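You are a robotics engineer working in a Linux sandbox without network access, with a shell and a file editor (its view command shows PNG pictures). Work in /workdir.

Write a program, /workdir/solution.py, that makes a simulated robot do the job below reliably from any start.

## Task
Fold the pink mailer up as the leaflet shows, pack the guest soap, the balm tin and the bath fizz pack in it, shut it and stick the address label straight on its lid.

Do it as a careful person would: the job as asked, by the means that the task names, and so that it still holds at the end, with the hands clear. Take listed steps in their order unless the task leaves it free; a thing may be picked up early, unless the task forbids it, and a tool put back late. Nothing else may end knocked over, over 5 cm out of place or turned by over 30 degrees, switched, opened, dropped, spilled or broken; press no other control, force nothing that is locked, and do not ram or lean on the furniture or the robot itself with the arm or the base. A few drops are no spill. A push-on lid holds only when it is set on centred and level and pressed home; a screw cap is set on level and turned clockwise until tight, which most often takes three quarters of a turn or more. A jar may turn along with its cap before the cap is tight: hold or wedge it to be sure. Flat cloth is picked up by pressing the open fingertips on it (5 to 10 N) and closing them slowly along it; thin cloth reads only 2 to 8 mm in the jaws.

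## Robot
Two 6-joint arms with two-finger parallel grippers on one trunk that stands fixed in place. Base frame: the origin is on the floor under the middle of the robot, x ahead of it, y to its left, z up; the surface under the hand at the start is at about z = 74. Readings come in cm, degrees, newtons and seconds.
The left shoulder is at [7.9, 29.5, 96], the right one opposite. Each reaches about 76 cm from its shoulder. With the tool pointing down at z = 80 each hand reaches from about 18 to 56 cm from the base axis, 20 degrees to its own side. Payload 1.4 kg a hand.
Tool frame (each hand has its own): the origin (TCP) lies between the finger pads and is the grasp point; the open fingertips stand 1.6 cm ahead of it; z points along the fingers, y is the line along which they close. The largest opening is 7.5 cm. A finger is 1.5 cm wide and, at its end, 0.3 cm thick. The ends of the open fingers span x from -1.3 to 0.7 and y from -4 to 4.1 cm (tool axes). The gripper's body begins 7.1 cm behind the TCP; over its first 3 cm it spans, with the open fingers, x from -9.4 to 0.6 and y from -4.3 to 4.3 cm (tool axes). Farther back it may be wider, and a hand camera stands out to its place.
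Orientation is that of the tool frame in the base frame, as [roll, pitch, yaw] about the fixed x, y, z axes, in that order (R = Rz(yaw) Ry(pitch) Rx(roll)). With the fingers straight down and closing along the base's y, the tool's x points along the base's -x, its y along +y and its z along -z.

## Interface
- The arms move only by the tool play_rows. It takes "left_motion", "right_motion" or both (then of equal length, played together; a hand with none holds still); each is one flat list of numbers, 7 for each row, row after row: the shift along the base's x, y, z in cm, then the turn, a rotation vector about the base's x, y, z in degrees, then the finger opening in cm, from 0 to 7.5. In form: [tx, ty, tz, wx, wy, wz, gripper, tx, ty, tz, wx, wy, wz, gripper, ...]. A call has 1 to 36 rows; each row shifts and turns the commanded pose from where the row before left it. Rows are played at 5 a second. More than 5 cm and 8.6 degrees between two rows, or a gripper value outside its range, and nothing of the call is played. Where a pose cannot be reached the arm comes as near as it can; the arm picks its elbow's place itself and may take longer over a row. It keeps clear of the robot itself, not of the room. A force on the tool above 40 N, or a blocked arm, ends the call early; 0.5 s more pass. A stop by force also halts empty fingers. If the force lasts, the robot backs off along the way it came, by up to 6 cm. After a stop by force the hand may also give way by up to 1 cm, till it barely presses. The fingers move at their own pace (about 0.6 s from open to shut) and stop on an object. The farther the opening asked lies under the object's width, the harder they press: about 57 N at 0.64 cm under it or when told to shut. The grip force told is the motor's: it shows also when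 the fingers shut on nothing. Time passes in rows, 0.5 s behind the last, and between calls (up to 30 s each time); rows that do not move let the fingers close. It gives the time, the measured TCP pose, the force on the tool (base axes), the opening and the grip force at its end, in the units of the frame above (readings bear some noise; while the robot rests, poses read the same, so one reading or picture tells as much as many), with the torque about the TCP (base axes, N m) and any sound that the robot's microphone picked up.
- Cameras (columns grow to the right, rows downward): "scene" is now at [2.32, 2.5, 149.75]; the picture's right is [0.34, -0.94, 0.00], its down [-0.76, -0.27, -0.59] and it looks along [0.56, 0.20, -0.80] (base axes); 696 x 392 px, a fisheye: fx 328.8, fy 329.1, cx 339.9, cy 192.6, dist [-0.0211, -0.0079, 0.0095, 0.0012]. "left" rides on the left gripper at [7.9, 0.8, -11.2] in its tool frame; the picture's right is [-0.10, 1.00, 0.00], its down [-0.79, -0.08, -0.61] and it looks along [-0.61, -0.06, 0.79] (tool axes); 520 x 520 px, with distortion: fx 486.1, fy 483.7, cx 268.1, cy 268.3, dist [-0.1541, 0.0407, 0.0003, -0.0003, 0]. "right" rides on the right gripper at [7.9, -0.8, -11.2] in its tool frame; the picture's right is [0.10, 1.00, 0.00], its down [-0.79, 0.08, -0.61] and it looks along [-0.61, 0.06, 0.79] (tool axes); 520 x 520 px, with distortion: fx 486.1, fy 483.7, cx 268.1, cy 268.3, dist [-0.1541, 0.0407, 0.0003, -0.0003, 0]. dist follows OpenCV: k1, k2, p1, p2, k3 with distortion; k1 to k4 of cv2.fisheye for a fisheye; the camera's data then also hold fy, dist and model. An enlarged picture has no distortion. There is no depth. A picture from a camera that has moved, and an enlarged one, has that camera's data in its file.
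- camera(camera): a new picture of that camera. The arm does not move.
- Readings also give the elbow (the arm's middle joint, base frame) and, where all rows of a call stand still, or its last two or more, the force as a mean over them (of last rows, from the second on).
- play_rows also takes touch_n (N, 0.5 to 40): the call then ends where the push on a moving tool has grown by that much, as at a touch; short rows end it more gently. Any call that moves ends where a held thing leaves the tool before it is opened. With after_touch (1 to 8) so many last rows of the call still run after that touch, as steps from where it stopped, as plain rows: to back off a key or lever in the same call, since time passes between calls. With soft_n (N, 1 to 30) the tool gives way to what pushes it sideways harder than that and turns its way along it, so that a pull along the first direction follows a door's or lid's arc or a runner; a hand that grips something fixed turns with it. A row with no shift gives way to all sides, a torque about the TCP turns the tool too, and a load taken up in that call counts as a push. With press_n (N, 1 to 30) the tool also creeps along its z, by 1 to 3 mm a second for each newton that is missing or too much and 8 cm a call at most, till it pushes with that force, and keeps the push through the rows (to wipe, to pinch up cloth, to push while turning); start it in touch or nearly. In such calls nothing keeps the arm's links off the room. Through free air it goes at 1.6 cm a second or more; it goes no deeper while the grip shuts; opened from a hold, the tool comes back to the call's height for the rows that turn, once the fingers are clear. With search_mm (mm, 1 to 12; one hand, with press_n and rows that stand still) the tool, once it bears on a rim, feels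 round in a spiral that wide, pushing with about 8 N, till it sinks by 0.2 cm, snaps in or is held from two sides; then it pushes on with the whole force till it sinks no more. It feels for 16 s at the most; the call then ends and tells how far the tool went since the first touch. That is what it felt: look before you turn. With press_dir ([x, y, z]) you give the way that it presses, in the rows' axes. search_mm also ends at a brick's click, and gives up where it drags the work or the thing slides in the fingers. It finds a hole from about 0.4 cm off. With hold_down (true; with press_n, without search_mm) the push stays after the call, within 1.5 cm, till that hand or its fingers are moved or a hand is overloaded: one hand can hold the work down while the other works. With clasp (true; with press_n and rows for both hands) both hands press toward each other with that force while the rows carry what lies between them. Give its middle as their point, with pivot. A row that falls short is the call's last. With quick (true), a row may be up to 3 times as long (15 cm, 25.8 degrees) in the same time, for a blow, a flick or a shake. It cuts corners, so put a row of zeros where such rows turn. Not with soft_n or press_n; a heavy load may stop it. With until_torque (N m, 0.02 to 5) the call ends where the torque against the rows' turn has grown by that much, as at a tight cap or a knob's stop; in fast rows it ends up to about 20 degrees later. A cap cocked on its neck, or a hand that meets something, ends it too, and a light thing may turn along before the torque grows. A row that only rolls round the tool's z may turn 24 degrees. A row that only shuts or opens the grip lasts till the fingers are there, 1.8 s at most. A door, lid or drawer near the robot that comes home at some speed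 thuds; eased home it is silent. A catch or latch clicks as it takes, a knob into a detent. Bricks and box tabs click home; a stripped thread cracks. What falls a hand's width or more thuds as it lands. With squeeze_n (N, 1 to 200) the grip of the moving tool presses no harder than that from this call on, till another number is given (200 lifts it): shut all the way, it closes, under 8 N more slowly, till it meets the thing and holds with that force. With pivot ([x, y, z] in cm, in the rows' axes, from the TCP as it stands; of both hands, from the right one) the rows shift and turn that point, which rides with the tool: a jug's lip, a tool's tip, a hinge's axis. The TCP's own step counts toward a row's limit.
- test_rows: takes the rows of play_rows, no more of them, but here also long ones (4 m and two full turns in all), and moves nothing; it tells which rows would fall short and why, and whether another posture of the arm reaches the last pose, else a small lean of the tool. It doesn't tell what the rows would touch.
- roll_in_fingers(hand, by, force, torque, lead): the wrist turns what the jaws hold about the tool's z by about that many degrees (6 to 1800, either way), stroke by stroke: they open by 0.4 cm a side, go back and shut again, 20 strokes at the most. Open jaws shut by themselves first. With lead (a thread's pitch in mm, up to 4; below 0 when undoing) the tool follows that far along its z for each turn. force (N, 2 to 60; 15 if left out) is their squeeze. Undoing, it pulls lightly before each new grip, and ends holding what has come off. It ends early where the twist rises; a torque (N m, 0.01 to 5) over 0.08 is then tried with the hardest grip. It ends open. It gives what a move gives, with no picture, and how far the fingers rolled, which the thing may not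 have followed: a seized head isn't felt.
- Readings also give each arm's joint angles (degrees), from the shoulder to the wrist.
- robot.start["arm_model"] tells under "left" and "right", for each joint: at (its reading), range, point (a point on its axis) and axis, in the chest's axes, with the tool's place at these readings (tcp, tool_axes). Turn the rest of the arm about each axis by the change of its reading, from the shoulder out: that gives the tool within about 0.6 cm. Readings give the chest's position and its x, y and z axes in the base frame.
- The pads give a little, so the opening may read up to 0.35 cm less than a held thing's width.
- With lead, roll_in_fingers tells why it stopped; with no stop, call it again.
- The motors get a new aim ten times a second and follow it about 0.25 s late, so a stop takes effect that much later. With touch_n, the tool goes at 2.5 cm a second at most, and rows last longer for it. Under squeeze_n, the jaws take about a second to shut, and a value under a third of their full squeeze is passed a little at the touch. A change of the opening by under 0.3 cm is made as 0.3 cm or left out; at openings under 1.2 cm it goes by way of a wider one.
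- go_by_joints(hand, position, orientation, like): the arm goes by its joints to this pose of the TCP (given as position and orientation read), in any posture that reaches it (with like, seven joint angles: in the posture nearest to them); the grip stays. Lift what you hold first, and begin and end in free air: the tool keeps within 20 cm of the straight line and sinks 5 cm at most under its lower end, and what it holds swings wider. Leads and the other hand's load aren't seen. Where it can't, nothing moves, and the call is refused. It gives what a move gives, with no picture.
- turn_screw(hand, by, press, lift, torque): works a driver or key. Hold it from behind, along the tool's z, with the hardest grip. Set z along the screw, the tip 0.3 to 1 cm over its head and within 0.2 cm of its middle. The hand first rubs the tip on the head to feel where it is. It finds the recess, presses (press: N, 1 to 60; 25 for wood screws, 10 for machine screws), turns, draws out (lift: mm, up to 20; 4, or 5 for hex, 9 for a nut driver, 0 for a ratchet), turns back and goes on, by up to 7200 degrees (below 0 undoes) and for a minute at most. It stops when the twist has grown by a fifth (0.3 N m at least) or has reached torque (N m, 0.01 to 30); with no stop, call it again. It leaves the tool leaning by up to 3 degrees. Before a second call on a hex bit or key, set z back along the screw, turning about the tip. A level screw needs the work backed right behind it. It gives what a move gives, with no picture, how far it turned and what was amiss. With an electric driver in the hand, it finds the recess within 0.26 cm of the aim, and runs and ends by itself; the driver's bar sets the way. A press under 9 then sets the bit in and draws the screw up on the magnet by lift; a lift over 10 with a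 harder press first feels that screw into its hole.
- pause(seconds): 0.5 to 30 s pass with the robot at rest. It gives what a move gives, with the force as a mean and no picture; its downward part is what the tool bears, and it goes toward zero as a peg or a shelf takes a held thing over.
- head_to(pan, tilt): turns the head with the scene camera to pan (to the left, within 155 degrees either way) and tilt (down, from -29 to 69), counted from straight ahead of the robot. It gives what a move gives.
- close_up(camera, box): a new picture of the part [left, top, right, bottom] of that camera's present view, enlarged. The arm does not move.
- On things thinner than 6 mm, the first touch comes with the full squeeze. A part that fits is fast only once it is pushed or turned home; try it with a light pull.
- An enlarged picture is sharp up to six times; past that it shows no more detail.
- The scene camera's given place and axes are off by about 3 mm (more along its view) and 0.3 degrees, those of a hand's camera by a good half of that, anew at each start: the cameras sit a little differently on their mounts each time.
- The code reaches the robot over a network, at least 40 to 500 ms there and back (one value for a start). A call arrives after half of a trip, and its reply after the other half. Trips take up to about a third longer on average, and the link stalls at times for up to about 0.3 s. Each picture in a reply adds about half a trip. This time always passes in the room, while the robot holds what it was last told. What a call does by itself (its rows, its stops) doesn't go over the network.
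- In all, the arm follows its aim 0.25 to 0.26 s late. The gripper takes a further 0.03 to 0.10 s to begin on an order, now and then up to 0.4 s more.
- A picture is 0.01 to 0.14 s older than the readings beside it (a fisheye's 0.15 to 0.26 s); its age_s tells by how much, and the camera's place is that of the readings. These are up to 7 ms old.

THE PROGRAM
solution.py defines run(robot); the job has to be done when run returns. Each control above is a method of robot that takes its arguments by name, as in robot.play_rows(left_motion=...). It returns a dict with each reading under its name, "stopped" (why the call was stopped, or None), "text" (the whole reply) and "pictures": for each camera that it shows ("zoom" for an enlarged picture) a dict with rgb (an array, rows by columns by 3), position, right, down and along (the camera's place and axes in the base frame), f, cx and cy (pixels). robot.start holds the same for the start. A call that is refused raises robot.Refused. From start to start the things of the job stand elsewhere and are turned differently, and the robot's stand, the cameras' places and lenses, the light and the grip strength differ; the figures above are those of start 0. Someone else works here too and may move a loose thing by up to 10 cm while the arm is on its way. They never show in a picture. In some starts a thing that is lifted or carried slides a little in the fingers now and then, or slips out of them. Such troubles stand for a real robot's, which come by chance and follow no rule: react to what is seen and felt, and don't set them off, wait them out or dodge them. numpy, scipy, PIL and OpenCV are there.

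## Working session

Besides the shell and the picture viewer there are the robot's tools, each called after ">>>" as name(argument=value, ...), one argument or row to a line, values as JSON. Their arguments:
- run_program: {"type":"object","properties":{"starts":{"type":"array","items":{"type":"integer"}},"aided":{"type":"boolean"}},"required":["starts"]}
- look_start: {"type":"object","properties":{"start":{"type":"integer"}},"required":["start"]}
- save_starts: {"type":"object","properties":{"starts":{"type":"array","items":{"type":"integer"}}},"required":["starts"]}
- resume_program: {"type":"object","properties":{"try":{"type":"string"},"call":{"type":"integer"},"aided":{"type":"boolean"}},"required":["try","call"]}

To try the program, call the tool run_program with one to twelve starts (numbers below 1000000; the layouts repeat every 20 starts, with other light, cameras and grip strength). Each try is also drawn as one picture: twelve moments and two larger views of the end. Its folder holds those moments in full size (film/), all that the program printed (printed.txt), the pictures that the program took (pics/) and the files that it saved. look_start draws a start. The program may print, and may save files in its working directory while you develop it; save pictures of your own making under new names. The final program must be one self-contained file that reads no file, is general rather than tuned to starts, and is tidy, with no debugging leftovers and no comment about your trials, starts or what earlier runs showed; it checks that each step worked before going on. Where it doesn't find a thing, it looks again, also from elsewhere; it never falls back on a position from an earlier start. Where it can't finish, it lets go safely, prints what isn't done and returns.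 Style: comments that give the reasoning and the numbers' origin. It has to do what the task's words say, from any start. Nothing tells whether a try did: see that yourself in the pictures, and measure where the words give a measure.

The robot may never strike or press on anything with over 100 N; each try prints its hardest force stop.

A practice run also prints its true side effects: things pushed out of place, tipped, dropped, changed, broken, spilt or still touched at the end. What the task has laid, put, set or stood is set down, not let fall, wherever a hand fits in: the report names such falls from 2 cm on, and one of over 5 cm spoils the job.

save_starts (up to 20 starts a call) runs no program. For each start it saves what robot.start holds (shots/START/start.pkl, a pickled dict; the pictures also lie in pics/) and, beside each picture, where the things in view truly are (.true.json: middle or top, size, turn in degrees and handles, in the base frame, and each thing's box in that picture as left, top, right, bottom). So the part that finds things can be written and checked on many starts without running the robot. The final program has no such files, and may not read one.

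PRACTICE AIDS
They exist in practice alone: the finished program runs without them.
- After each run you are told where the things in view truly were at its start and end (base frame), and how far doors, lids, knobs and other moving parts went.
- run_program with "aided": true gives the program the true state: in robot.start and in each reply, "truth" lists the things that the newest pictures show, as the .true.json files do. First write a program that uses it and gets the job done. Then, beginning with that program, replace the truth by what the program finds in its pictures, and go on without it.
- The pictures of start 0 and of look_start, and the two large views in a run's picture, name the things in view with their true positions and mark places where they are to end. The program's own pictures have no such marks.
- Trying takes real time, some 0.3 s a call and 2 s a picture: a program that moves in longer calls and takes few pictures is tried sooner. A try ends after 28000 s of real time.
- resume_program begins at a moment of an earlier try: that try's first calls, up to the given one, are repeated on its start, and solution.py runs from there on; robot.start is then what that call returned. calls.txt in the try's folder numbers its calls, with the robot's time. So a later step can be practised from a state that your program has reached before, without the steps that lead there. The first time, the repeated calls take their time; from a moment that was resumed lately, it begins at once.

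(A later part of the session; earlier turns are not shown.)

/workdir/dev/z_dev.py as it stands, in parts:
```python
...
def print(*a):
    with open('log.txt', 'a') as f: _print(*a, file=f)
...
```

```bash
cd /workdir && ls /tmp/*.py; cat /tmp/hg2.py; cat dev/a_kin.py dev/b_model.py dev/b_shape.py
```

```text
/tmp/a.py
/tmp/b.py
/tmp/cal0.py
/tmp/cal1.py
/tmp/cal2.py
/tmp/cal3.py
/tmp/e.py
/tmp/e1.py
/tmp/e2.py
/tmp/hg.py
/tmp/hg2.py
/tmp/hh.py
/tmp/inbox.py
/tmp/l0.py
/tmp/l1.py
/tmp/l2.py
/tmp/l3.py
/tmp/l4.py
/tmp/l6.py
/tmp/l6b.py
/tmp/l6c.py
/tmp/lab.py
/tmp/lab2.py
/tmp/moved.py
/tmp/orth.py
/tmp/ov.py
/tmp/pr.py
/tmp/retry.py
/tmp/rolls.py
/tmp/seat.py
/tmp/slot.py
/tmp/t.py
/tmp/tabs.py
/tmp/tin.py
/tmp/w.py
/tmp/y.py
exec(open('/workdir/dry.py').read().split("CK=None")[0])
j=Dry(R0)
def gap(x=41,y=0,yaw=0,hl=39,rl=35,ru=-0.3,ear=90,roll=0,veer=0,z=1.8,out=6.2,w=2.9):
    j.box=level(x,y,74,yaw)
    E=panel_poses({'back':87,'left back ear':90})['left back ear']
    H=j.box@about((5.5,8.48,0),Z,ear-90)@tool(apply(E,(8.7,12.4,0)),jaws(180,hl),PAD)
    R=jaws(180+veer,rl,roll); T=j.at((ru,-out,z),R,fingertip(R,Y,w))
    A,B=arm_parts('left',ik('left',H)[0],0),arm_parts('right',ik('right',T)[0],w)
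    card=list(panel_bodies(j.box,{'back':87,'front':88,'left back ear':90,'right back ear':90,'left front ear':90,'right front ear':90}).values())
    return f"{gaps(A,B).min():4.1f}"
for k,vals in dict(x=(38,41,44,47),y=(-9,-6,0,6,9),yaw=(-10,0,10),hl=(33,39,45,50),rl=(25,30,35,40,45),ru=(-1.5,-.3,1),ear=(80,85,90,97),roll=(0,3,6),veer=(0,5)).items():
    print(k,*[f'{v}:{gap(**{k:v})}' for v in vals])
import copy
import re
from functools import partial

import numpy as np
import cv2
from scipy.spatial.transform import Rotation as Rot
from scipy.optimize import least_squares

HANDS = ("left", "right")
SIDE = {"left": 1, "right": -1}
OTHER = {"left": "right", "right": "left"}
X, Y, Z = np.eye(3)


def unit(v):
    v = np.asarray(v, float)
    return v / np.linalg.norm(v)


def rot(axis, deg):
    return cv2.Rodrigues(unit(axis) * np.radians(deg))[0]


def rotvec(R):
    """Rotation vector of R in degrees."""
    return Rot.from_matrix(R).as_rotvec(degrees=True)


def from_rotvec(w):
    return cv2.Rodrigues(np.radians(np.asarray(w, float)))[0]


def pose(R=None, p=(0, 0, 0)):
    T = np.eye(4)
    if R is not None:
        T[:3, :3] = R
    T[:3, 3] = p
    return T


def inv(T):
    return pose(T[:3, :3].T, -T[:3, :3].T @ T[:3, 3])


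def apply(T, pts):
    return np.asarray(pts, float) @ T[:3, :3].T + T[:3, 3]


def about(point, axis, deg):
    R = rot(axis, deg)
    return pose(R, np.asarray(point) - R @ point)


UPPER, FORE, FORE_BEND, WRIST = 26.4, np.hypot(24.5, 6.0), np.degrees(np.arctan2(6.0, 24.5)), 7.4
TOOL_HOME = np.array([[0., 0, 1], [0, 1, 0], [-1, 0, 0]])
TCP_FROM_WRIST = np.array([4.4, 0, 16.63])
LOW = np.array([-140., -88, 2, -88, -88, -118])
HIGH = np.array([140., 118, 175, 88, 88, 118])


def links(hand, q):
    """Frames at the shoulder, elbow, wrist pitch, wrist centre and TCP."""
    T1 = pose(rot(Z, q[0]), (6, 30 * SIDE[hand], 96)) @ pose(rot(Y, q[1]), (2, 0, 0))
    T2 = T1 @ pose(rot(Y, q[2] - 90), (0, 0, UPPER))
    T3 = T2 @ pose(rot(Y, q[3]), (24.5, 0, 6))
    T4 = T3 @ pose(rot(Z, q[4]) @ rot(X, q[5]) @ TOOL_HOME, (WRIST, 0, 0))
    return T1, T2, T3, T4, T4 @ pose(p=TCP_FROM_WRIST)


def fk(hand, q):
    return links(hand, q)[-1]


def ik(hand, T):
    """Joint angles for a TCP pose and the margin (degrees) to the nearest limit; below 0 it is out of reach."""
    R = T[:3, :3]
    w = T[:3, 3] - R @ TCP_FROM_WRIST - (6, 30 * SIDE[hand], 96)
    q1 = np.degrees(np.arctan2(w[1], w[0]))
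    M = rot(Z, -q1) @ R @ TOOL_HOME.T
    pitch = np.arctan2(-M[2, 0], M[0, 0])
    if pitch < -np.pi / 2:
        pitch += 2 * np.pi
    q5 = np.degrees(np.arcsin(np.clip(M[1, 0], -1, 1)))
    q6 = np.degrees(np.arctan2(-M[1, 2], M[1, 1]))
    r, h = np.hypot(w[0], w[1]) - 2 - WRIST * np.cos(pitch), w[2] + WRIST * np.sin(pitch)
    d = np.hypot(r, h)
    bend = np.degrees(np.arccos(np.clip((d * d - UPPER ** 2 - FORE ** 2) / (2 * UPPER * FORE), -1, 1)))
    q2 = np.degrees(np.arctan2(r, h) - np.arccos(np.clip((d * d + UPPER ** 2 - FORE ** 2) / (2 * UPPER * d), -1, 1)))
    q3 = bend + FORE_BEND
    q = np.array([q1, q2, q3, np.degrees(pitch) - q2 - q3 + 90, q5, q6])
    return q, min((q - LOW).min(), (HIGH - q).min(), 5 * (UPPER + FORE - 0.5 - d))


def read_joints(hand, reply):
    a, s = reply[hand + "_joint angles"], SIDE[hand]
    return np.array([-s * a[0], a[1], a[3], a[4], s * (a[5] - 90), -s * a[6]])


def read_pose(hand, reply):
    return pose(Rot.from_euler("xyz", reply[hand + "_orientation"], degrees=True).as_matrix(), reply[hand + "_position"])


def between(A, B):
    """The shift and the turn, in the base's axes, that lead from A to B."""
    return np.r_[B[:3, 3] - A[:3, 3], rotvec(B[:3, :3] @ A[:3, :3].T)]


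def blend(A, B, t):
    return pose(from_rotvec(t * rotvec(B[:3, :3] @ A[:3, :3].T)) @ A[:3, :3], (1 - t) * A[:3, 3] + t * B[:3, 3])


def aim(heading, tilt, roll=0):
    """Tool axes: the fingers point down, leaning by tilt toward heading; at roll 0 the camera is on the near side."""
    return rot(Z, heading) @ rot(Y, -tilt) @ rot(Z, roll) @ np.diag([-1., 1, -1])


def jacobian(hand, q, point):
    """Shift (m) of a point of the tool and the tool's turn, for each radian of each joint."""
    T1, T2, T3, T4, T = links(hand, q)
    axes = [Z, T1[:3, 1], T2[:3, 1], T3[:3, 1], T3[:3, 2], T4[:3, 2]]
    origins = [np.array([6, 30 * SIDE[hand], 96])] + [F[:3, 3] for F in (T1, T2, T3, T4, T4)]
    return np.array([np.r_[np.cross(a, apply(T, point) - o) / 100, a] for a, o in zip(axes, origins)]).T


CARD = 0.26


def _mirrored(half):
    return half + [(u, -v) for u, v in reversed(half)]


def _panels():
    notch = [(-11.05 + 1.1 * np.cos(a), 1.1 * np.sin(a)) for a in np.radians([90, 65, 40, 15])]
    ear = [(5.95, 8.48), (5.95, 13.45), (6.3, 13.8), (9.2, 13.8), (10.6, 11.4), (10.8, 8.48)]
    P = {
        "base": (None, (0, 0), None, _mirrored([(5.65, 8.83), (-5.65, 8.83)])),
        "front": ("base", (-5.65, 0), Y, _mirrored([(-5.65, 8.6), (-11.05, 8.6)] + notch)),
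        "back": ("base", (5.65, 0), -Y, _mirrored([(5.65, 8.6), (11.0, 8.6)])),
        "lid": ("back", (10.96, 0), -Y, _mirrored([(10.96, 7.83), (22.1, 7.83)])),
        "tuck": ("lid", (21.96, 0), -Y, _mirrored([(21.96, 7.35), (24.9, 7.35), (25.9, 7.05), (26.65, 6.3), (26.95, 5.3)])),
    }
    for hand, s in SIDE.items():
        def side(points, su=1):
            return [(su * u, s * v) for u, v in points]
        P[hand + " outer"] = ("base", (0, s * 8.83), s * X, side([(5.78, 8.83), (5.78, 14.24), (-5.78, 14.24), (-5.78, 8.83)]))
        P[hand + " top"] = (hand + " outer", (0, s * 14.12), s * X, side([(5.38, 14.12), (5.38, 14.82), (-5.38, 14.82), (-5.38, 14.12)]))
        P[hand + " inner"] = (hand + " top", (0, s * 14.82), s * X, side([(5.38, 14.82), (5.15, 20.02), (-5.15, 20.02), (-5.38, 14.82)]))
        P[hand + " front ear"] = ("front", (0, s * 8.48), s * X, side(ear, -1))
        P[hand + " back ear"] = ("back", (0, s * 8.48), s * X, side(ear))
        P[hand + " wing"] = ("lid", (0, s * 7.7), s * X, side(
            [(11.25, 7.7), (11.45, 8.7), (12.3, 9.85), (13.9, 11.1), (16.0, 12.2), (19.95, 12.2), (21.45, 7.7)]))
    return P


PANELS = _panels()


def panel_poses(angles):
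    out = {}
    for name, (parent, pivot, axis, _) in PANELS.items():
        out[name] = pose(p=(0, 0, CARD / 2)) if parent is None else out[parent] @ about((*pivot, 0), axis, angles.get(name, 0))
    return out


def halved(image):
    return cv2.resize(image, None, fx=0.5, fy=0.5, interpolation=cv2.INTER_AREA)


class View:
    def __init__(self, pic):
        self.rgb = np.asarray(pic["rgb"], np.float32)
        axes = np.c_[pic["right"], pic["down"], pic["along"]]
        self.T = pose(Rot.from_matrix(axes).as_matrix(), pic["position"])
        self.f, self.c = np.array([pic["f"], pic.get("fy", pic["f"])]), np.array([pic["cx"], pic["cy"]])
        self.model, self.k = pic.get("model"), pic.get("dist")

    def pixels(self, cam):
        """Pixels of points given in the camera's own frame."""
        xy = cam[..., :2] / np.maximum(cam[..., 2:], 1e-3)
        r2 = (xy ** 2).sum(-1, keepdims=True) + 1e-12
        if self.model == "fisheye":
            t = np.arctan(np.sqrt(r2))
            xy = xy * t * np.polyval([*self.k[3::-1], 1], t * t) / np.sqrt(r2)
        elif self.model:
            r2 = np.minimum(r2, 1.5)
            xy = xy * (1 + self.k[0] * r2 + self.k[1] * r2 ** 2 + self.k[4] * r2 ** 3)
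        return xy * self.f + self.c

    def project(self, pts):
        return self.pixels(apply(inv(self.T), pts))

    def on_level(self, px, z):
        """Where the ray through a pixel of an enlarged picture, which has no distortion, meets the height z."""
        ray = self.T[:3, :3] @ np.r_[(px - self.c) / self.f, 1]
        return self.T[:3, 3] + ray * (z - self.T[2, 3]) / ray[2]

    def from_above(self, x, y, z, image=None):
        return self.sample(self.project(np.stack([x, y, np.full_like(x, z)], -1)), image)

    def halved(self):
        view = copy.copy(self)
        view.rgb, view.f, view.c = halved(self.rgb), self.f / 2, self.c / 2 - 0.25
        return view

    def inside(self, px, margin=2):
        h, w = self.rgb.shape[:2]
        return (px[..., 0] >= margin) & (px[..., 0] < w - 1 - margin) & (px[..., 1] >= margin) & (px[..., 1] < h - 1 - margin)

    def sample(self, px, image=None):
        px = np.asarray(px, np.float32)
        return cv2.remap(self.rgb if image is None else image, px[..., 0], px[..., 1], cv2.INTER_LINEAR)


def block(xs, ys, zs):
    return np.array([(x, y, z) for x in xs for y in ys for z in zs], float)


def drum(a, b, radius, sides=8):
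    axis = unit(np.subtract(b, a))
    spoke = radius * unit(np.cross(axis, (0.1, 0.2, 0.3)))
    return np.array([end + rot(axis, deg) @ spoke for end in np.array([a, b]) for deg in range(0, 360, 360 // sides)])


FINGER = [np.r_[block((-0.6, 0.6), (0, 0.3), [1.6]), block((-2.9, 0.6), (0, 0.7), [-0.9])],
          np.r_[block((-2.9, 0.6), (0, 0.7), [-0.9]), block((-6.3, 0.6), (0, 2.3), [-4.5])],
          np.r_[block((-6.3, 0.6), (0, 2.3), [-4.5]), block((-10.3, 0.6), (0, 2.3), (-5.8, -8.2))]]
PALM = [block((-10.2, 0.6), (-4.4, 4.4), (-7.1, -9.3)), block((-10, -7), (-1.5, 1.5), (-9, -12)), drum((-4.4, 0, -9.3), (-4.4, 0, -19), 3.2),
        block((7.3, 10.2), (-2, 2), (-10.6, -13.8)), drum((8.5, 0, -13), (-1.5, 0, -12), 0.8)]
WRIST_PARTS = [block((4.4, 10.4), (-3, 3), (3, 9.0)), drum((0, -3.6, 0), (0, 3.6, 0), 3.6), block((0, 7.4), (-2.5, 2.5), (0, 6))]
FOREARM = [drum((4, 0, 6), (24.5, 0, 6), 3.2), block((-4, 8), (-4, 4), (-4, 9))]


def arm_parts(hand, q, width):
    """The arm as convex bodies (their corners in the base frame): the two fingertips first."""
    _, elbow, pitch, _, tcp = links(hand, q)
    fingers = [(part + (0, width / 2, 0)) * (1, s, 1) for part in FINGER for s in (1, -1)]
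    return [apply(T, part) for T, parts in ((tcp, fingers + PALM), (pitch, WRIST_PARTS), (elbow, FOREARM)) for part in parts]


def _directions(n=700):
    z, turn = np.linspace(-1, 1, n), np.arange(n) * np.pi * (3 - np.sqrt(5))
    return np.r_[np.c_[np.sqrt(1 - z * z) * np.cos(turn), np.sqrt(1 - z * z) * np.sin(turn), z], np.eye(3), -np.eye(3)].T


DIRECTIONS = _directions()


class Fences:
    """Convex bodies to keep clear of."""

    def __init__(self, bodies):
        self.low = np.array([(body @ DIRECTIONS).min(0) for body in bodies], np.float32)

    def gaps(self, bodies):
        """The gap from each of these bodies to each fence: the widest slab that fits between the two."""
        high = np.array([(body @ DIRECTIONS).max(0) for body in bodies], np.float32)
        return (self.low - high[:, None]).max(-1)


def panel_bodies(box, angles):
    return {name: apply(box @ T, [(u, v, z) for u, v in PANELS[name][3] for z in (-CARD / 2, CARD / 2)]) for name, T in panel_poses(angles).items()}


TRUNK = [block((-10, 15.5), (-36, 36), (60, 85)), drum((6, 30, 85), (6, 30, 101), 4.5), drum((6, -30, 85), (6, -30, 101), 4.5)]
```

```bash
cd /workdir && ./S 112; ls runs | tail -30; ls runs/112_start13
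```

```text
#### 112_start11 <prepare 42> <back_ears 84 LBe88 RBe88> <front 151 B33 F76 LFe87 RFe88> 
  Mishap while trying to roll the right wall: the tabs did not click.
  Mishap while trying to roll the right wall: the tabs did not click.
  SEE 209 [-0.1  0.1  0.3] right inner:108>100
  Mishap while trying to roll the left wall: the tabs did not click.
  Mishap while trying to roll the left wall: the tabs did not click.
  SEE 264 [-0.1  0.  -0.2] left inner:108>100
 <walls 271 B88 F88> 
  route left 14.0 -0.8
 <pack_all 319> 
  SEE 332 [-1.1  0.2  1.1]
  SEE 345 [-0.6  0.1  0.6]
  SEE 354 [-0.8  0.3  0.6]
  SEE 372 [ 0.1 -0.1  0.3] right wing:56>61
 <wings 384 Lw83 Rw83> 
  SEE 392 [-1.1  0.1 -0.7] tuck:106>115
  SEE 396 [0.1 0.1 0.3] lid:7>14 tuck:119>127
  lid 90
 <lid 405 Lw89 Lid91 Rw89 flap88> <label 431>
#### 112_start13 <prepare 42> <back_ears 120 LBe89 RBe89> 
  SEE 136 [ 0.   0.1 -0.3] back:37>32
 <front 196 B39 F78 LFe86 RFe85> 
  Mishap while trying to roll the right wall: the side wall is not in the fingers.
  Mishap while trying to roll the right wall: the tabs did not click.
  !! 265 ['right hand out of reach, approached as far as the arm can: row 3 (row 3: the arm would meet the other arm; short by 3.2 cm and 6.0 degrees)']
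  Mishap while trying to roll the side walls: a move ended early: the arm would meet the other arm.
  !! 267 ['left hand out of reach, approached as far as the arm can: row 4 (row 4: the arm would meet the other arm; short by 2.0 cm and 1.0 degrees)']
  <run_path>.Failed: a move ended early: the arm would meet the other arm side work hold_wall go move play run walls until attempt back_off leave go move play

#### 112_start17 <prepare 42> <back_ears 94 LBe88 RBe89> <front 161 B34 F76 LFe88 RFe87> 
  Mishap while trying to roll the right wall: the side wall is not in the fingers.
 <walls 233 B88 F88> <pack_all 281> <wings 333 Lw84 Rw84> 
  SEE 342 [0.2 0.2 0.6] tuck:108>19
  SEE 346 [0.1 0.3 0.6] tuck:133>25
  lid 87
 <lid 355 Lw89 Lid91 flap88> <label 382>
#### 112_start19 <prepare 43> <back_ears 113 LBe91 RBe88> <front 179 B33 F77 LFe88 RFe86> 
  Mishap while trying to roll the right wall: the tabs did not click.
  !! 227 ['the right forearm leant on something, up to 7 N']
  !! 228 ['the right forearm leant on something, up to 8 N']
  !! 235 ['the right forearm leant on something, up to 9 N']
  !! 236 ['the right forearm leant on something, up to 7 N']
  !! 237 ['right hand out of reach, approached as far as the arm can: row 1 (row 1: the arm would meet the other arm; short by 0.7 cm and 1.0 degrees)']
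  Mishap while trying to roll the side walls: a move ended early: the arm would meet the other arm.
  !! 239 ['left hand out of reach, approached as far as the arm can: row 4 (row 4: the arm would meet the other arm; short by 1.0 cm and 1.0 degrees)']
  <run_path>.Failed: a move ended early: the arm would meet the other arm side work hold_wall go move play run walls until attempt back_off leave go move play

#### 112_start2 <prepare 42> <back_ears 112 LBe90 RBe89> 
  SEE 128 [-0.1  0.  -0.4] back:38>31
 <front 180 B34 F77 LFe87 RFe84> 
  Mishap while trying to roll the left wall: the side wall is not in the fingers.
  SEE 239 [-0.6 -0.1 -0.4]
  Mishap while trying to roll the left wall: the side wall is not in the fingers.
  SEE 257 [-0.6 -0.  -1.4] front:89>94
  Mishap while trying to roll the left wall: the side wall is not in the fingers.
  SEE 275 [-0.6  0.  -0.9]
  Mishap while trying to roll the left wall: the side wall is not in the fingers.
  Mishap while trying to roll the left wall: the side wall is not in the fingers.
  SEE 311 [-0.6 -0.  -0.6]
  Mishap while trying to roll the side walls: could not roll the left wall.
  SEE 314 [-0.2 -0.1  0.4] left front ear:34>86 left outer:0>11 left top:39>2 left inner:5>32
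  Mishap while trying to roll the left wall: the side wall is not in the fingers.
  Mishap while trying to roll the left wall: the side wall is not in the fingers.
  Mishap while trying to roll the left wall: the side wall is not in the fingers.
  Mishap while trying to roll the left wall: the side wall is not in the fingers.
  Mishap while trying to roll the left wall: the side wall is not in the fingers.
  Mishap while trying to roll the side walls: could not roll the left wall.
  SEE 413 [-0.3 -0.1  0.6] left front ear:34>86 left top:41>-1 left inner:5>38
  Mishap while trying to roll the left wall: the side wall is not in the fingers.
  Mishap while trying to roll the left wall: the side wall is not in the fingers.
  Mishap while trying to roll the left wall: the side wall is not in the fingers.
  Mishap while trying to roll the left wall: the side wall is not in the fingers.
  Mishap while trying to roll the left wall: the side wall is not in the fingers.
  Mishap while trying to roll the side walls: could not roll the left wall.
  SEE 512 [-0.3  0.  -0.1] left front ear:34>86 left top:42>0 left inner:6>40
  Mishap while trying to roll the left wall: the side wall is not in the fingers.
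  Mishap while trying to roll the left wall: the side wall is not in the fingers.
  Mishap while trying to roll the left wall: the side wall is not in the fingers.
  Mishap while trying to roll the left wall: the side wall is not in the fingers.
  Mishap while trying to roll the left wall: the side wall is not in the fingers.
  Mishap while trying to roll the side walls: could not roll the left wall.
  SEE 610 [-0.3  0.   0.1] left front ear:34>86 left top:43>0 left inner:5>42
  <run_path>.Failed: could not roll the side walls walls until

#### 112_start6 <prepare 40> 
  SEE 51 [ 0.6  0.4 -1.9]
  Mishap while trying to fold the left back ear: could not lay the mailer out.
  Mishap while trying to fold the left back ear: could not lay the mailer out.
  Mishap while trying to fold the left back ear: could not lay the mailer out.
  <run_path>.Failed: could not fold the left back ear back_ears until

105_start15
105_start17
105_start3
105_start5
105_start8
105_start9
106_start0
106_start10
106_start12
106_start13
106_start17
106_start4
106_start7
107_start0
107_start13
107_start14
107_start16
107_start17
107_start18
107_start4
108_start6
109_start6
110_start6
111_start6
112_start11
112_start13
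112_start17
112_start19
112_start2
112_start6
arms.pkl
calls.txt
ck_back_ears.pkl
ck_front.pkl
ck_prepare.pkl
ck_x_v.pkl
film
film.png
log.txt
pics
printed.txt
seen.pkl
solution.py
truths.jsonl
```

```bash
cd /workdir && python3 /tmp/hg2.py; ./P 112_start19 196 240 | cut -c1-190
```

```text
x 38: 0.2 41: 0.7 44: 1.1 47: 1.5
y -9: 1.3 -6: 0.8 0: 0.7 6: 1.6 9: 2.3
yaw -10: 2.1 0: 0.7 10: 1.2
hl 33: 1.7 39: 0.7 45: 0.6 50: 1.6
rl 25: 1.6 30: 0.6 35: 0.7 40: 1.6 45: 2.7
ru -1.5: 1.3 -0.3: 0.7 1: 0.4
ear 80: 2.9 85: 1.8 90: 0.7 97:-0.6
roll 0: 0.7 3: 1.5 6: 2.5
veer 0: 0.7 5: 1.1
196 @ 234 box[-0.4 0.2 0.3] -1/1
197 r[ -0.7 -21.9 2.2] e[-0.4 0.1 -0.3] f[-1.4 -1.8 4.6] w0.0/44 box[-0.4 0.2 0.3] -1/1
198 l[1.6 8.7 3.3] e[-0.2 0.3 -0.1] f[ 0.6 -0.1 -13.1] w0.2/57 box[-0.4 0.3 1.3] -1/8 Lo=8
199 r[ -0.5 -19.4 1. ] e[-0.2 -1.1 -0.7] f[ 3.5 5.3 -5.8] w0.0/43 box[-0.4 0.3 1.3] -1/7
200 l[1.6 8.2 3.2] e[-0.1 0.2 -0.1] f[ -0.5 0.1 -11.3] w0.2/57 r[ -0.3 -18.8 1.2] e[-0. -0.8 -0.5] f[ 1.2 4.2 -1.4] w0.0/44 box[-0.4 0.3 0.2] -1/0 Ri=7 Ro=11 Rt=8
201 r[ 0.1 -18.2 2.4] e[ 0.4 -0.9 0.2] f[ 2.4 4.9 -2.7] w0.0/44 box[-0.3 0.1 0.1] 0/0 Ri=14 Rt=15
202 r[ 0.4 -15.2 5.2] e[0.7 0.3 1. ] f[ 0.4 1.8 -0.1] w0.0/44 box[-0.3 0.1 0.1] 0/0 Ri=12 Ro=21 Rt=40
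203 r[ 0.3 -12.3 7.7] e[0.6 0.2 0.9] f[ 1.4 2.1 -3. ] w2.0/0 box[-0.3 0.2 0.2] 0/0 Ri=7 Ro=55 Rt=28
204 r[-0.1 -9.2 8.6] e[0.2 0.4 0.8] f[ 2.3 3.2 -4.6] w4.0/0 box[-0.5 0.3 0.1] -1/0 RFe=88 Ro=76
205 r[-0.4 -6.5 8.3] e[-0.1 0.3 0.5] f[ 1.7 2.8 -4.1] w5.0/0 box[-0.5 0.3 0.1] -1/0 RBe=90 RFe=90 Ri=8 Ro=90 Rt=34
206 r[-0.3 -5.2 6.4] e[-0. -0.3 0.1] f[ 2.5 4. -6.8] w5.0/0 box[-0.5 0.3 0.1] -1/0 Ri=13 Rt=65
207 r[-0.6 -4.6 4.2] e[-0.3 0.1 0.2] f[ 2.5 1.7 -5.9] w4.5/1 box[-0.5 0.3 0.1] -1/0 Ri=11 Rt=97
208 r[-0.3 -5.9 2.4] e[-0. 0.1 0.4] f[ 0.8 -0.1 -3.6] w2.8/2 box[-0.5 0.3 0.1] -2/0 Ri=50
209 r[-0.3 -6. 1.9] e[-0. 0.2 0.1] f[ 0.2 -0.6 -2.2] w2.9/1 box[-0.5 0.3 0.1] -2/0 Ri=53
210 r[-0.3 -8. 2. ] e[0. 0.5 0.1] f[-0.7 -1. 2.1] w2.0/10 box[-0.5 0.4 0.2] -2/0 Ri=73 Rt=90
211 r[-0.7 -8.1 1.2] e[-0.4 0.4 0.2] f[ 0.4 -0.4 -16.8] w2.0/14 box[-0.5 0.4 0.1] -2/0
212 r[-0.9 -8.4 0.5] e[-0.6 0.1 -0.5] f[ -0.4 -0.8 -15.1] w0.9/41 box[-0.5 0.4 0.1] -2/0 Ri=110 Rt=71
213 r[-0.2 -7.9 7.3] e[0.2 0.5 0.5] f[-0.2 -0.3 0.9] w2.5/0 box[-0.6 0.4 0.2] -2/0 RBe=88 RFe=86 Ri=60 Ro=51 Rt=55
214 r[-3.5 -8. 6.6] e[-0.2 0.1 0.1] f[ 0.6 -0.1 -1.2] w0.0/44 box[-0.6 0.4 0.1] -2/0
215 r[-4.5 -8.5 5.4] e[-0.6 -0.3 -0.2] f[ 0.7 0.1 -8.1] w0.0/44 box[-0.6 0.4 0.1] -2/0 Ri=63 Rt=58
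216 r[-4.6 -8.5 5.3] e[-0.1 -0. -0.1] f[ 0.1 -0.2 -15.6] w0.0/44
217 r[-4.7 -8.5 5.2] e[-0.1 -0. -0.1] f[ 0.1 -0.3 -23.7] w0.0/44
218 r[-5.1 -8.7 4.7] e[-0.4 -0.2 -0.5] f[ -0.1 -0.7 -29.2] w0.0/44 box[-0.6 0.4 0.1] -2/0
219 r[-4.4 -8.4 7.3] e[0.1 0.4 0.5] f[ 0.9 -0.1 -3.8] w0.0/44 box[-0.6 0.4 0.1] -2/0 Ri=60 Rt=55
220 r[-14.1 -47. 22.7] e[ 0.1 -0.1 0.4] f[-0.4 0.2 -3.3] w0.0/44 box[-0.6 0.4 0.1] -2/0
221 @ 261 box[-0.2 -0. 0.1] 0/0
222 r[ -0.8 -12.1 5.6] e[-0.5 -0.1 -0.2] f[ 0. -0.9 1.9] w5.0/0 box[-0.2 -0. 0.1] 0/0
223 r[ -0.6 -10.1 6. ] e[-0.3 0.4 0.1] f[ 1.2 1.1 -0.4] w5.0/0
224 r[-0.4 -6.9 6.7] e[-0.1 0.4 0.3] f[-0.5 -0.3 1.1] w5.3/0 box[-0.2 -0. 0.1] 0/0 Ro=62
225 r[-0.5 -5.3 5.2] e[-0.2 -0.5 -0.5] f[ 0.9 2.6 -2.2] w5.0/1 box[-0.2 0.1 0.1] -1/0 Ro=75
226 r[-0.6 -5.5 2.6] e[-0.3 -0.2 -0.2] f[ 0.4 0.1 -2.3] w3.8/0 box[-0.2 0.1 0.1] -1/0 RFe=89 Ri=76 Ro=85 Rt=65
   !! 227 ['the right forearm leant on something, up to 7 N']
227 r[-0.5 -6.4 1.8] e[-0.2 -0.2 -0. ] f[-2.3 -1.2 3.8] w2.9/0 box[-0.1 -0. 0.2] 0/0 Ri=84 Ro=88 Rt=71
   !! 228 ['the right forearm leant on something, up to 8 N']
228 r[-0.5 -8.7 2.1] e[-0.2 -0.2 0.2] f[0. 0.2 0.3] w0.9/11 box[-0.1 0.1 0.1] 0/0 Ri=110 Ro=90
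   !! 229 ['heard: click, click']
229 r[-0.9 -8.8 0. ] e[-0.6 -0.3 -1. ] f[ -1.2 -0.9 -14.2] w0.9/12 box[-0.2 0.1 0.1] 0/0 Ri=97 Rt=84
230 r[-0.9 -8.8 0.1] e[-0.6 -0.3 -0.9] f[ -1.2 -0.8 -14.1] w0.8/57
231 r[-0. -8.6 6.9] e[0.4 0.2 0.5] f[ 0.2 0.6 -0.8] w2.5/0 box[-0.2 0.1 0.2] 0/0
232 r[-11.9 -47.9 22.8] e[ 0.2 -0. 0.4] f[-0.9 -0.3 -4.2] w2.5/0 box[-0.1 0.1 0.2] 0/0 F=88
233 @ 274 box[-0.2 0.2 0.2] 0/0
234 r[-0.2 -8.6 7. ] e[-0.6 -0.1 -0.4] f[ 2. 0.5 -1.3] w3.4/0 box[-0.2 0.2 0.2] 0/0
   !! 235 ['the right forearm leant on something, up to 9 N']
235 r[ 1.5 -7.4 2.8] e[1.1 1.1 1.3] f[ 0.6 0. -3.1] w3.4/0 box[-0.2 0.2 0.2] -1/0
   !! 236 ['the right forearm leant on something, up to 7 N']
236 r[ 1.6 -8.5 2.5] e[ 1.2 -0. 1.1] f[ 0.8 1.4 -4.9] w0.9/57 box[-0.2 0.2 0.1] -1/0 Rt=85
   !! 237 ['right hand out of reach, approached as far as the arm can: row 1 (row 1: the arm would meet the other arm; short by 0.7 cm and 1.0 degrees)']
237 r[ 1. -8.4 3.8] e[1. 0. 1.] f[ 1.3 1.3 -16.5] w0.9/57
   !! 239 ['left hand out of reach, approached as far as the arm can: row 4 (row 4: the arm would meet the other arm; short by 1.0 cm and 1.0 degrees)']
239 l[0.4 9.3 1. ] e[-1.9 1.2 -6.8] f[-9.3 1.3 11.9] w7.5/0 box[-0.4 0.3 0.2] 0/0 LBe=91 LFe=34
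```

```bash
cd /workdir && ./P 112_start11 165 268 | cut -c1-150 | sed -E 's/ box\[[^]]*\] -?[0-9]+\/0//'
```

```text
165 l[1.4 8.7 3.6] e[-0.2 0.2 0.1] f[ 3.6 -1.1 -12.6] w0.2/54
166 @ 200
167 r[ -0.9 -22. 2.2] e[-0.6 -0. -0.3] f[-1. -1. 2.6] w0.0/40
168 l[1.6 9. 3.6] e[-0.2 0.2 0. ] f[ 6.3 -2.3 -14.8] w0.2/55 box[-0.2 -0.2 1.2] 0/7 Lo=7
169 r[ -0.9 -19.7 1. ] e[-0.6 -1.4 -0.7] f[ 4.2 6. -6.8] w0.0/39 box[-0.2 -0.1 1.2] 0/7
170 l[2.1 8.7 3.5] e[0.3 0.4 0. ] f[-2.4 -0.5 -5.8] w0.2/56 r[ -0.7 -18.7 1.3] e[-0.4 -0.7 -0.4] f[0.1 2.8 1.2] w0.0/40 LBe=94 R
171 r[ -0.6 -18.6 1.7] e[-0.3 -1.3 -0.4] f[ 4.6 7.3 -7. ] w0.0/39 Ri=8 Rt=9
172 r[ 0.2 -15.5 4.8] e[0.5 0. 0.6] f[-0.9 2.1 1.7] w0.0/39 Ri=20 Ro=11 Rt=37
173 r[ 0.2 -12.6 7.3] e[0.5 0.3 0.8] f[ 3.3 4.7 -6.5] w1.7/0 Ri=16 Ro=34 Rt=46
174 r[ 0.2 -9.2 8.7] e[0.5 0.7 1. ] f[ 1.2 2.3 -3.3] w3.7/0 Ri=14 Ro=63 Rt=41
175 r[-0.1 -5.9 8.5] e[0.2 0.9 0.7] f[-0.5 0.1 -0.9] w5.0/0 RFe=89 Ro=84
176 r[-0.1 -4.2 6.1] e[0.2 0.5 0.4] f[ 0.8 1.1 -4.2] w5.0/0 Ri=18 Ro=90 Rt=69
177 r[-0.1 -4.4 3.8] e[0.2 0.7 0.5] f[ 0.2 -0.6 -3. ] w4.1/1 Ri=25 Rt=94
178 r[ 0. -5.5 2.4] e[0.3 0.6 0.5] f[-1.1 -1.6 -0.9] w2.8/1 Ri=51 Rt=98
179 r[-0.1 -5.9 2. ] e[0.2 0.3 0.2] f[-0.8 -1.4 -1.7] w2.8/1 Ri=58
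180 r[-0. -7.6 2. ] e[0.3 0.9 0.1] f[-1.5 -1.8 2.3] w2.1/9 Ri=67 Rt=94
181 r[-0.5 -7.6 1.4] e[-0.2 0.9 0.4] f[ 1.6 -0.3 -19.6] w2.1/11
182 r[-0.5 -8.2 1.4] e[-0.2 0.3 0.4] f[ 1.6 0.4 -19.8] w0.9/55 Ri=110 Rt=70
183 r[-0. -7.8 8. ] e[-0. 0.4 0.2] f[-0.5 -0.9 1.4] w2.5/0 RBe=88 RFe=88 Ri=60 Ro=51 Rt=54
184 r[-3.5 -7.9 6.6] e[-0.2 -0.1 0.2] f[ 0.1 -0.1 0.1] w0.0/42
185 r[-4.4 -8.1 5.7] e[-0.5 -0.3 0.1] f[ 0.6 0.3 -8.5] w0.0/42 Ri=63 Ro=49 Rt=57
186 r[-4.5 -8.2 5.5] e[-0.1 -0.1 -0.1] f[ 0. 0. -15.] w0.0/42
187 r[-4.6 -8.2 5.4] e[-0.1 -0. -0.2] f[ -0. -0.2 -21.8] w0.0/42
188 r[-5. -8.4 5. ] e[-0.4 -0.2 -0.4] f[ -0. -0.2 -28.3] w0.0/43
189 r[-4.2 -8.4 7.3] e[ 0.2 -0.1 0.1] f[-0.3 0.3 -0.4] w0.0/42 Ri=60 Rt=54
190 r[-14.7 -47.2 22.5] e[-0.2 -0.1 0.1] f[0.5 0.6 0.7] w0.0/42
191 @ 227
192 r[ -1. -12.1 5.4] e[-0.7 -0.1 -0.4] f[-0.5 -1.3 1.8] w5.0/0
193 r[-0.7 -9.9 6. ] e[-0.4 0.6 0.2] f[-1.2 -2.5 2.4] w5.0/0
194 r[-0.5 -7. 6.6] e[-0.2 0.3 0.2] f[-0.5 -0.2 0.4] w5.3/0 Ro=58
195 r[-0.5 -4.9 5.5] e[-0.2 -0.1 -0.2] f[-1. -0.2 0.4] w5.0/0 Ro=80
196 r[-0.7 -5.4 2.6] e[-0.4 -0.1 -0.4] f[-0.8 -0.9 -0.3] w3.9/0 Ri=74 Ro=86 Rt=67
197 r[-0.7 -6.3 1.6] e[-0.4 -0.1 -0.2] f[-0.7 -1.2 0.6] w2.9/0 Ri=84 Ro=88 Rt=73
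198 r[-0.6 -8.7 1.6] e[-0.3 -0.2 -0.3] f[-0.1 -0.1 0.7] w0.9/30 Ri=109 Ro=90 Rt=71
199 r[-1. -8.7 1.1] e[-0.7 -0.2 0.1] f[ 1.7 0.6 -19.2] w0.9/30
200 r[-1.1 -8.7 1.1] e[-0.8 -0.2 0.1] f[ 2.2 0.7 -20.1] w0.9/31
201 r[-0.5 -8.6 7.7] e[0.1 0.1 0.2] f[-0.3 -0.1 0.5] w2.5/0
202 r[-3.5 -8.4 6.6] e[-0.2 0. 0.1] f[ 0.3 -0.2 -0.2] w0.0/43
203 r[-4.4 -8.6 5.8] e[-0.5 -0.2 0.2] f[ 0.9 0.3 -9.4] w0.0/42
204 r[-4.5 -8.6 5.7] e[-0.1 0. -0.1] f[ 0.2 -0.1 -15.4] w0.0/42
205 r[-4.6 -8.6 5.6] e[-0.1 -0. -0.2] f[ 0.1 -0. -22.4] w0.0/43
206 r[-5. -8.8 5.1] e[-0.4 -0.2 -0.5] f[ -0.1 -0.2 -28.2] w0.0/42
207 r[-4.3 -8.9 7.2] e[ 0.1 -0.1 -0. ] f[-0.4 0.1 0.5] w0.0/43
208 r[-14.7 -47.8 22.7] e[-0.2 -0.1 0.3] f[ 0.5 0.6 -1.6] w0.0/42
   SEE 209 [-0.1  0.1  0.3] right inner:108>100
209 @ 247
210 r[-0.8 -6.8 1.9] e[-0.5 -0.3 0.1] f[ 2. 1. -3.2] w4.0/0
211 r[-0.6 -8.8 1.9] e[-0.3 -0.3 0. ] f[ 0.5 0.2 -1.1] w1.0/2
   !! 212 ['heard: click, click']
212 r[-1. -8.9 1.4] e[-0.7 -0.4 0.4] f[ 2.6 1. -21.4] w0.9/21 Ri=99 Rt=82
213 r[-1. -8.9 1.4] e[-0.7 -0.4 0.4] f[ 2.5 1. -21.2] w0.9/55
214 r[-0.4 -8.7 8. ] e[0.1 0.1 0.3] f[ 0.1 0. -0.4] w2.5/0
215 r[-14.1 -48. 22.7] e[-0.1 -0.1 0.3] f[ 0.2 0.5 -1.4] w2.5/0 F=88
216 @ 254
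217 r[-0.4 -9.2 6.9] e[-0.8 -0.7 -0.6] f[0.3 0.4 1.4] w3.4/0
218 r[ 0.2 -8.8 1.4] e[-0.2 -0.3 -0.1] f[0.1 0.3 0.1] w3.4/0
219 r[ 0.3 -8.7 1.4] e[-0.1 -0.2 -0. ] f[-0.1 0.1 0.5] w0.9/55
220 r[-0.5 -8.7 2.5] e[-0.5 -0.2 -0.3] f[ 0.3 -0. -11.5] w0.9/55
221 @ 260
222 l[2.4 8.2 8.3] e[0.4 0.2 0.1] f[-1.2 -0.3 0.7] w4.0/0 LBe=88
223 l[-0.7 22. 2.4] e[-0.4 0. -0.1] f[ 0.5 -0. 0.6] w0.0/41
224 r[-0.6 -9.3 2.5] e[-0.6 -0.4 -0.3] f[ 3.5 1.5 -17.1] w0.9/55 box[-0.4 -0.5 1.2] -1/7
225 l[-0.6 19.2 1.1] e[-0.3 0.9 -0.6] f[ 1.6 -2.8 -1.5] w0.0/41
226 l[-0.5 18.7 1.2] e[-0.2 0.7 -0.5] f[ 0.1 -2.9 1.2] w0.0/41 r[-0.5 -9. 2.5] e[-0.5 -0.5 -0.3] f[ -0.1 0.2 -10.9] w0.9/55 Li
227 l[-0.2 18.5 1.8] e[ 0.1 1.2 -0.4] f[ 1.5 -4.6 -0.9] w0.0/41 Li=11 Lt=12
228 l[ 0.4 15.4 4.7] e[ 0.7 -0.1 0.5] f[-2.4 -0.6 4.3] w0.0/41 Li=19 Lo=12 Lt=41
229 l[ 0.4 12.6 7.2] e[ 0.7 -0.2 0.7] f[ 1.8 -3. -3.4] w1.7/0 Li=15 Lo=38 Lt=46
230 l[0.2 9.3 8.4] e[ 0.5 -0.7 0.8] f[-0.2 -1.1 -1.4] w3.7/0 Li=12 Lo=67 Lt=39
231 l[-0. 6.2 8.2] e[ 0.3 -0.6 0.4] f[ 1.3 -2.6 -4.4] w5.1/0 LFe=89 Lo=88
232 l[-0. 4.8 5.9] e[0.3 0. 0.1] f[ 0.6 -1.8 -3.6] w5.1/0 LBe=90 Li=17 Lo=90 Lt=70
233 l[-0.2 4.8 3.5] e[ 0.1 -0.3 0.2] f[ 1.1 -0.7 -4.7] w4.1/1 Li=24 Lt=98
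234 l[0. 5.9 2. ] e[ 0.3 -0.3 0.2] f[-0.8 1. -0.8] w2.9/0 Li=53
235 l[0.1 7.9 1.9] e[ 0.4 -0.6 0. ] f[-1.6 1.2 2.2] w2.1/11 Li=70 Lt=92
236 l[-0.4 7.7 1.2] e[-0.1 -0.8 0.2] f[ 2.1 -0. -19.1] w2.0/10 Li=72
237 l[-0.4 8.3 1.2] e[-0.1 -0.2 0.2] f[ 1.9 -0.6 -19.3] w0.9/55 Li=110 Lt=70
238 l[0.2 7.9 7.7] e[ 0.1 -0.4 0.2] f[0. 0.5 0.3] w2.5/0 LBe=88 LFe=87 Li=60 Lo=51 Lt=52
239 l[-3.4 7.8 6.5] e[-0.1 -0.2 0. ] f[ 0.6 0. -1.5] w0.0/37
240 l[-4.1 8. 5.6] e[-0.2 -0.1 -0. ] f[ 1.2 -0.2 -9.9] w0.0/37 Li=65 Lt=56
241 l[-4.3 7.9 5.5] e[-0.1 -0.1 -0.1] f[ 1. -0.4 -17.1] w0.0/38 Li=67 Lt=54
242 l[-4.6 7.9 5.2] e[-0.3 0. -0.3] f[ 1.2 -0.5 -25. ] w0.0/37 Li=71 Lt=50
243 l[-4.8 8. 4.7] e[-0.2 0.1 -0.5] f[ 1. -0.5 -30.6] w0.0/38 Li=73 Lt=48
244 l[-4.1 8.2 6.7] e[ 0.1 0.2 -0.1] f[-0.3 -0.3 0.6] w0.0/37 LBe=88 LFe=87 Li=60 Lt=50
245 l[-18.2 44.2 22.4] e[-0.1 -0.2 -0. ] f[-0.1 0.2 1.6] w0.0/37
246 @ 286
247 l[-0.6 12.1 5.4] e[-0.3 0.1 -0.4] f[ 0.3 -0.4 -0.1] w5.0/0 Lt=52
248 l[-0.8 10.1 5.7] e[-0.5 -0.4 -0.1] f[ 0.4 -0.1 0. ] w5.0/0
249 l[-0.6 6.9 6.3] e[-0.3 -0.4 -0.1] f[-0.3 -0.2 0.2] w5.3/0 Lo=55
250 l[-0.5 4.9 5.2] e[-0.2 0.1 -0.5] f[ 0.4 -1.6 -2.1] w5.0/0 Lo=78
251 l[-0.6 5.4 2.3] e[-0.3 0.1 -0.5] f[-0.1 0.4 -1. ] w3.7/0 Li=77 Lo=86 Lt=66
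252 l[-0.6 6.6 1.3] e[-0.3 0.4 -0.5] f[ 0.7 -0.3 -1.9] w2.8/0 Li=87 Lo=88 Lt=75
253 l[-0.6 8.7 1.6] e[-0.3 0.2 -0.3] f[-0.6 0.1 1.6] w0.9/33 Li=110 Lo=90 Lt=71
254 l[-1.1 8.6 1. ] e[-0.8 0.1 0. ] f[ 3. -0.9 -20.6] w0.9/33
255 l[-1.1 8.7 1. ] e[-0.8 0.2 -0. ] f[ 2.8 -0.9 -20.1] w0.9/33
256 l[-0.5 8.5 7.5] e[ 0.1 -0.2 0.2] f[ 0.6 -0. -1.1] w2.5/0
257 l[-3.3 8.3 6.5] e[ 0. -0.1 0.1] f[ 0.5 -0.1 -1.5] w0.0/43
258 l[-4.2 8.4 5.7] e[-0.3 -0. 0.1] f[ 1.5 -0.6 -11.3] w0.0/42
259 l[-4.3 8.3 5.6] e[-0.1 -0.1 -0.1] f[ 1.1 -0.3 -17.2] w0.0/43
260 l[-4.5 8.3 5.4] e[-0.2 -0. -0.2] f[ 1.2 -0.5 -25.3] w0.0/42
261 l[-4.8 8.5 4.9] e[-0.3 0.2 -0.5] f[ 0.9 -0.6 -30.9] w0.0/42
262 l[-4.1 8.5 6.9] e[ 0.1 0.1 -0.1] f[ 0.1 -0.3 -0.8] w0.0/42
263 l[-18.4 44.5 22.8] e[-0. -0.1 0.5] f[-0.1 0. -2.8] w0.0/42
   SEE 264 [-0.1  0.  -0.2] left inner:108>100
264 @ 306
265 l[-0.6 6.6 1.6] e[-0.3 0.1 -0.2] f[ 1.3 -0.4 -1.2] w4.0/0
266 l[-0.4 8.7 1.7] e[-0.1 0.2 -0.2] f[-0.6 -0. 1.4] w0.9/22 Li=109
267 l[-0.9 8.7 1. ] e[-0.6 0.2 0. ] f[ 2.4 -0.9 -19.8] w0.9/21 Li=101 Lt=80
   !! 268 ['heard: click, click']
268 l[-0.9 8.7 1. ] e[-0.6 0.2 0. ] f[ 2.6 -0.9 -20. ] w0.9/22
```

```bash
cd /workdir && cat /tmp/seat.py; python3 /tmp/seat.py 2>&1 | tail -90 | cut -c1-200
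```

```text
import re,glob,sys
for f in sorted(glob.glob(f'/workdir/runs/{sys.argv[1]}*/log.txt')):
    L=open(f).read().split('\n'); ang={}
    rows=[]
    for l in L:
        for k,v in re.findall(r' (\w+)[=~](-?\d+)',l): ang[k]=int(v)
        m=re.match(r'(\d+) ([lr])\[(.*?)\] e\[(.*?)\] r\[(.*?)\] f\[(.*?)\] w([\d.]+)/(\d+)',l)
        if m: rows.append((m,dict(ang)))
        if 'click' in l and 'heard' in l: rows[-1][1]['click']=1
    seen=0
    for k,(m,a) in enumerate(rows):
        if k>2 and 5<int(m[8])<18 and 5<int(rows[k-1][0][8])<18 and float(m[6].split()[2])<-10:
            H=m[2].upper(); seen+=1
            if seen>4: break
            def s(r): m,a=r; return f"v{abs(float(m[3].split()[1]))} z{m[3].split()[2]} w{m[7]} {a.get(H+'o')},{a.get(H+'t')},{a.get(H+'i')}"
            if float(rows[k-1][0][7])<1.6: print(f.split('/')[-2],m[1],m[2],' | '.join(s(r) for r in rows[k-2:k+3]), 'B',a.get('B'),'F',a.get('F'),'OK' if any('click' in r[1] for r in rows[k-1:k+9]) else 'fail')
Traceback (most recent call last):
  File "/tmp/seat.py", line 2, in <module>
    for f in sorted(glob.glob(f'/workdir/runs/{sys.argv[1]}*/log.txt')):
                                               ~~~~~~~~^^^
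IndexError: list index out of range
```

```bash
cd /workdir && cat > /tmp/seat2.py <<'E'
import re,glob,sys
for f in sorted(sum((glob.glob(f'/workdir/runs/{r}*/log.txt') for r in sys.argv[1:]),[])):
    L=open(f).read().split('\n'); ang={}
    rows=[]; pend=0
    for l in L:
        if l.startswith('== walls'): break
        for k,v in re.findall(r' (\w+)[=~](-?\d+)',l): ang[k]=int(v)
        m=re.match(r'(\d+) ([lr])\[(.*?)\] e\[(.*?)\] r\[(.*?)\] f\[(.*?)\] w([\d.]+)/(\d+)',l)
        if m: rows.append((m,dict(ang),pend)); pend=0
        if 'click' in l and 'heard' in l: pend=l.count('click')
    out=[]
    for k,(m,a,c) in enumerate(rows[:-9]):
        if k>4 and m[7]=='2.5' and int(m[8])<3 and float(m[3].split()[2])>6 and float(rows[k-1][0][6].split()[2])<-9:
            H=m[2].upper(); r=rows[k-3]
            cl=[(j,rows[k-3+j][2]) for j in range(-1,9) if rows[k-3+j][2]]
            out.append(f"{m[2]}:w{r[0][7]}/{r[0][8]} t{r[1].get(H+'t')} {cl or ('open' if a[H+'o']<80 else 'caught')}".replace(' ','',0))
    print(f.split('/')[-2],' | '.join(out[:7]))
E
python3 /tmp/seat2.py 105 106 107 112
```

```text
105_start0 r:w1.0/16 t70 [(1, 2)]
105_start1 
105_start15 r:w1.3/5 t71 [(1, 2)]
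105_start17 r:w2.0/8 t91 [(5, 2)]
105_start3 r:w0.9/28 t73 [(5, 2)]
105_start5 l:w1.5/7 t74 [(1, 2)]
105_start8 r:w1.3/8 t71 [(6, 2)]
105_start9 l:w0.8/58 t76 [(5, 2)]
106_start0 r:w2.0/9 t88 [(5, 2)]
106_start10 r:w0.9/13 t70 [(1, 2)]
106_start12 r:w0.9/47 t70 [(1, 2)]
106_start13 r:w1.5/8 t74 [(1, 2)]
106_start17 r:w2.1/10 t94 [(5, 2)]
106_start4 r:w1.0/12 t70 open | r:w0.9/11 t62 caught | r:w0.9/30 t60 open | r:w0.9/19 t58 open | r:w0.9/18 t58 open | r:w0.9/25 t58 open | r:w0.9/15 t58 open
106_start7 l:w2.3/7 t97 [(5, 2)]
107_start0 l:w2.5/9 t94 caught | l:w0.9/6 t80 [(1, 2)]
107_start13 l:w2.4/10 t98 caught | l:w1.0/1 t80 [(0, 2)]
107_start14 l:w2.2/10 t94 open | l:w0.9/16 t69 [(1, 2)]
107_start16 r:w2.4/8 t98 caught | r:w0.9/26 t80 [(0, 2)]
107_start17 l:w1.0/12 t69 open | l:w0.9/18 t67 open | l:w1.0/15 t65 open | l:w1.0/14 t65 open | l:w1.0/18 t64 open | l:w1.0/17 t64 open | l:w1.0/19 t64 open
107_start18 l:w1.9/8 t79 [(2, 2)] | r:w2.0/10 t88 caught
107_start4 l:w1.7/7 t76 [(6, 2)]
112_start11 r:w2.1/9 t94 open | r:w0.9/30 t71 caught | r:w1.0/2 t70 [(1, 2)] | l:w2.1/11 t92 open | l:w0.9/33 t71 caught
112_start13 r:w1.6/8 t76 open
112_start17 
112_start19 r:w2.0/10 t90 open
112_start2 r:w1.8/9 t84 [(2, 2)]
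112_start6 
```

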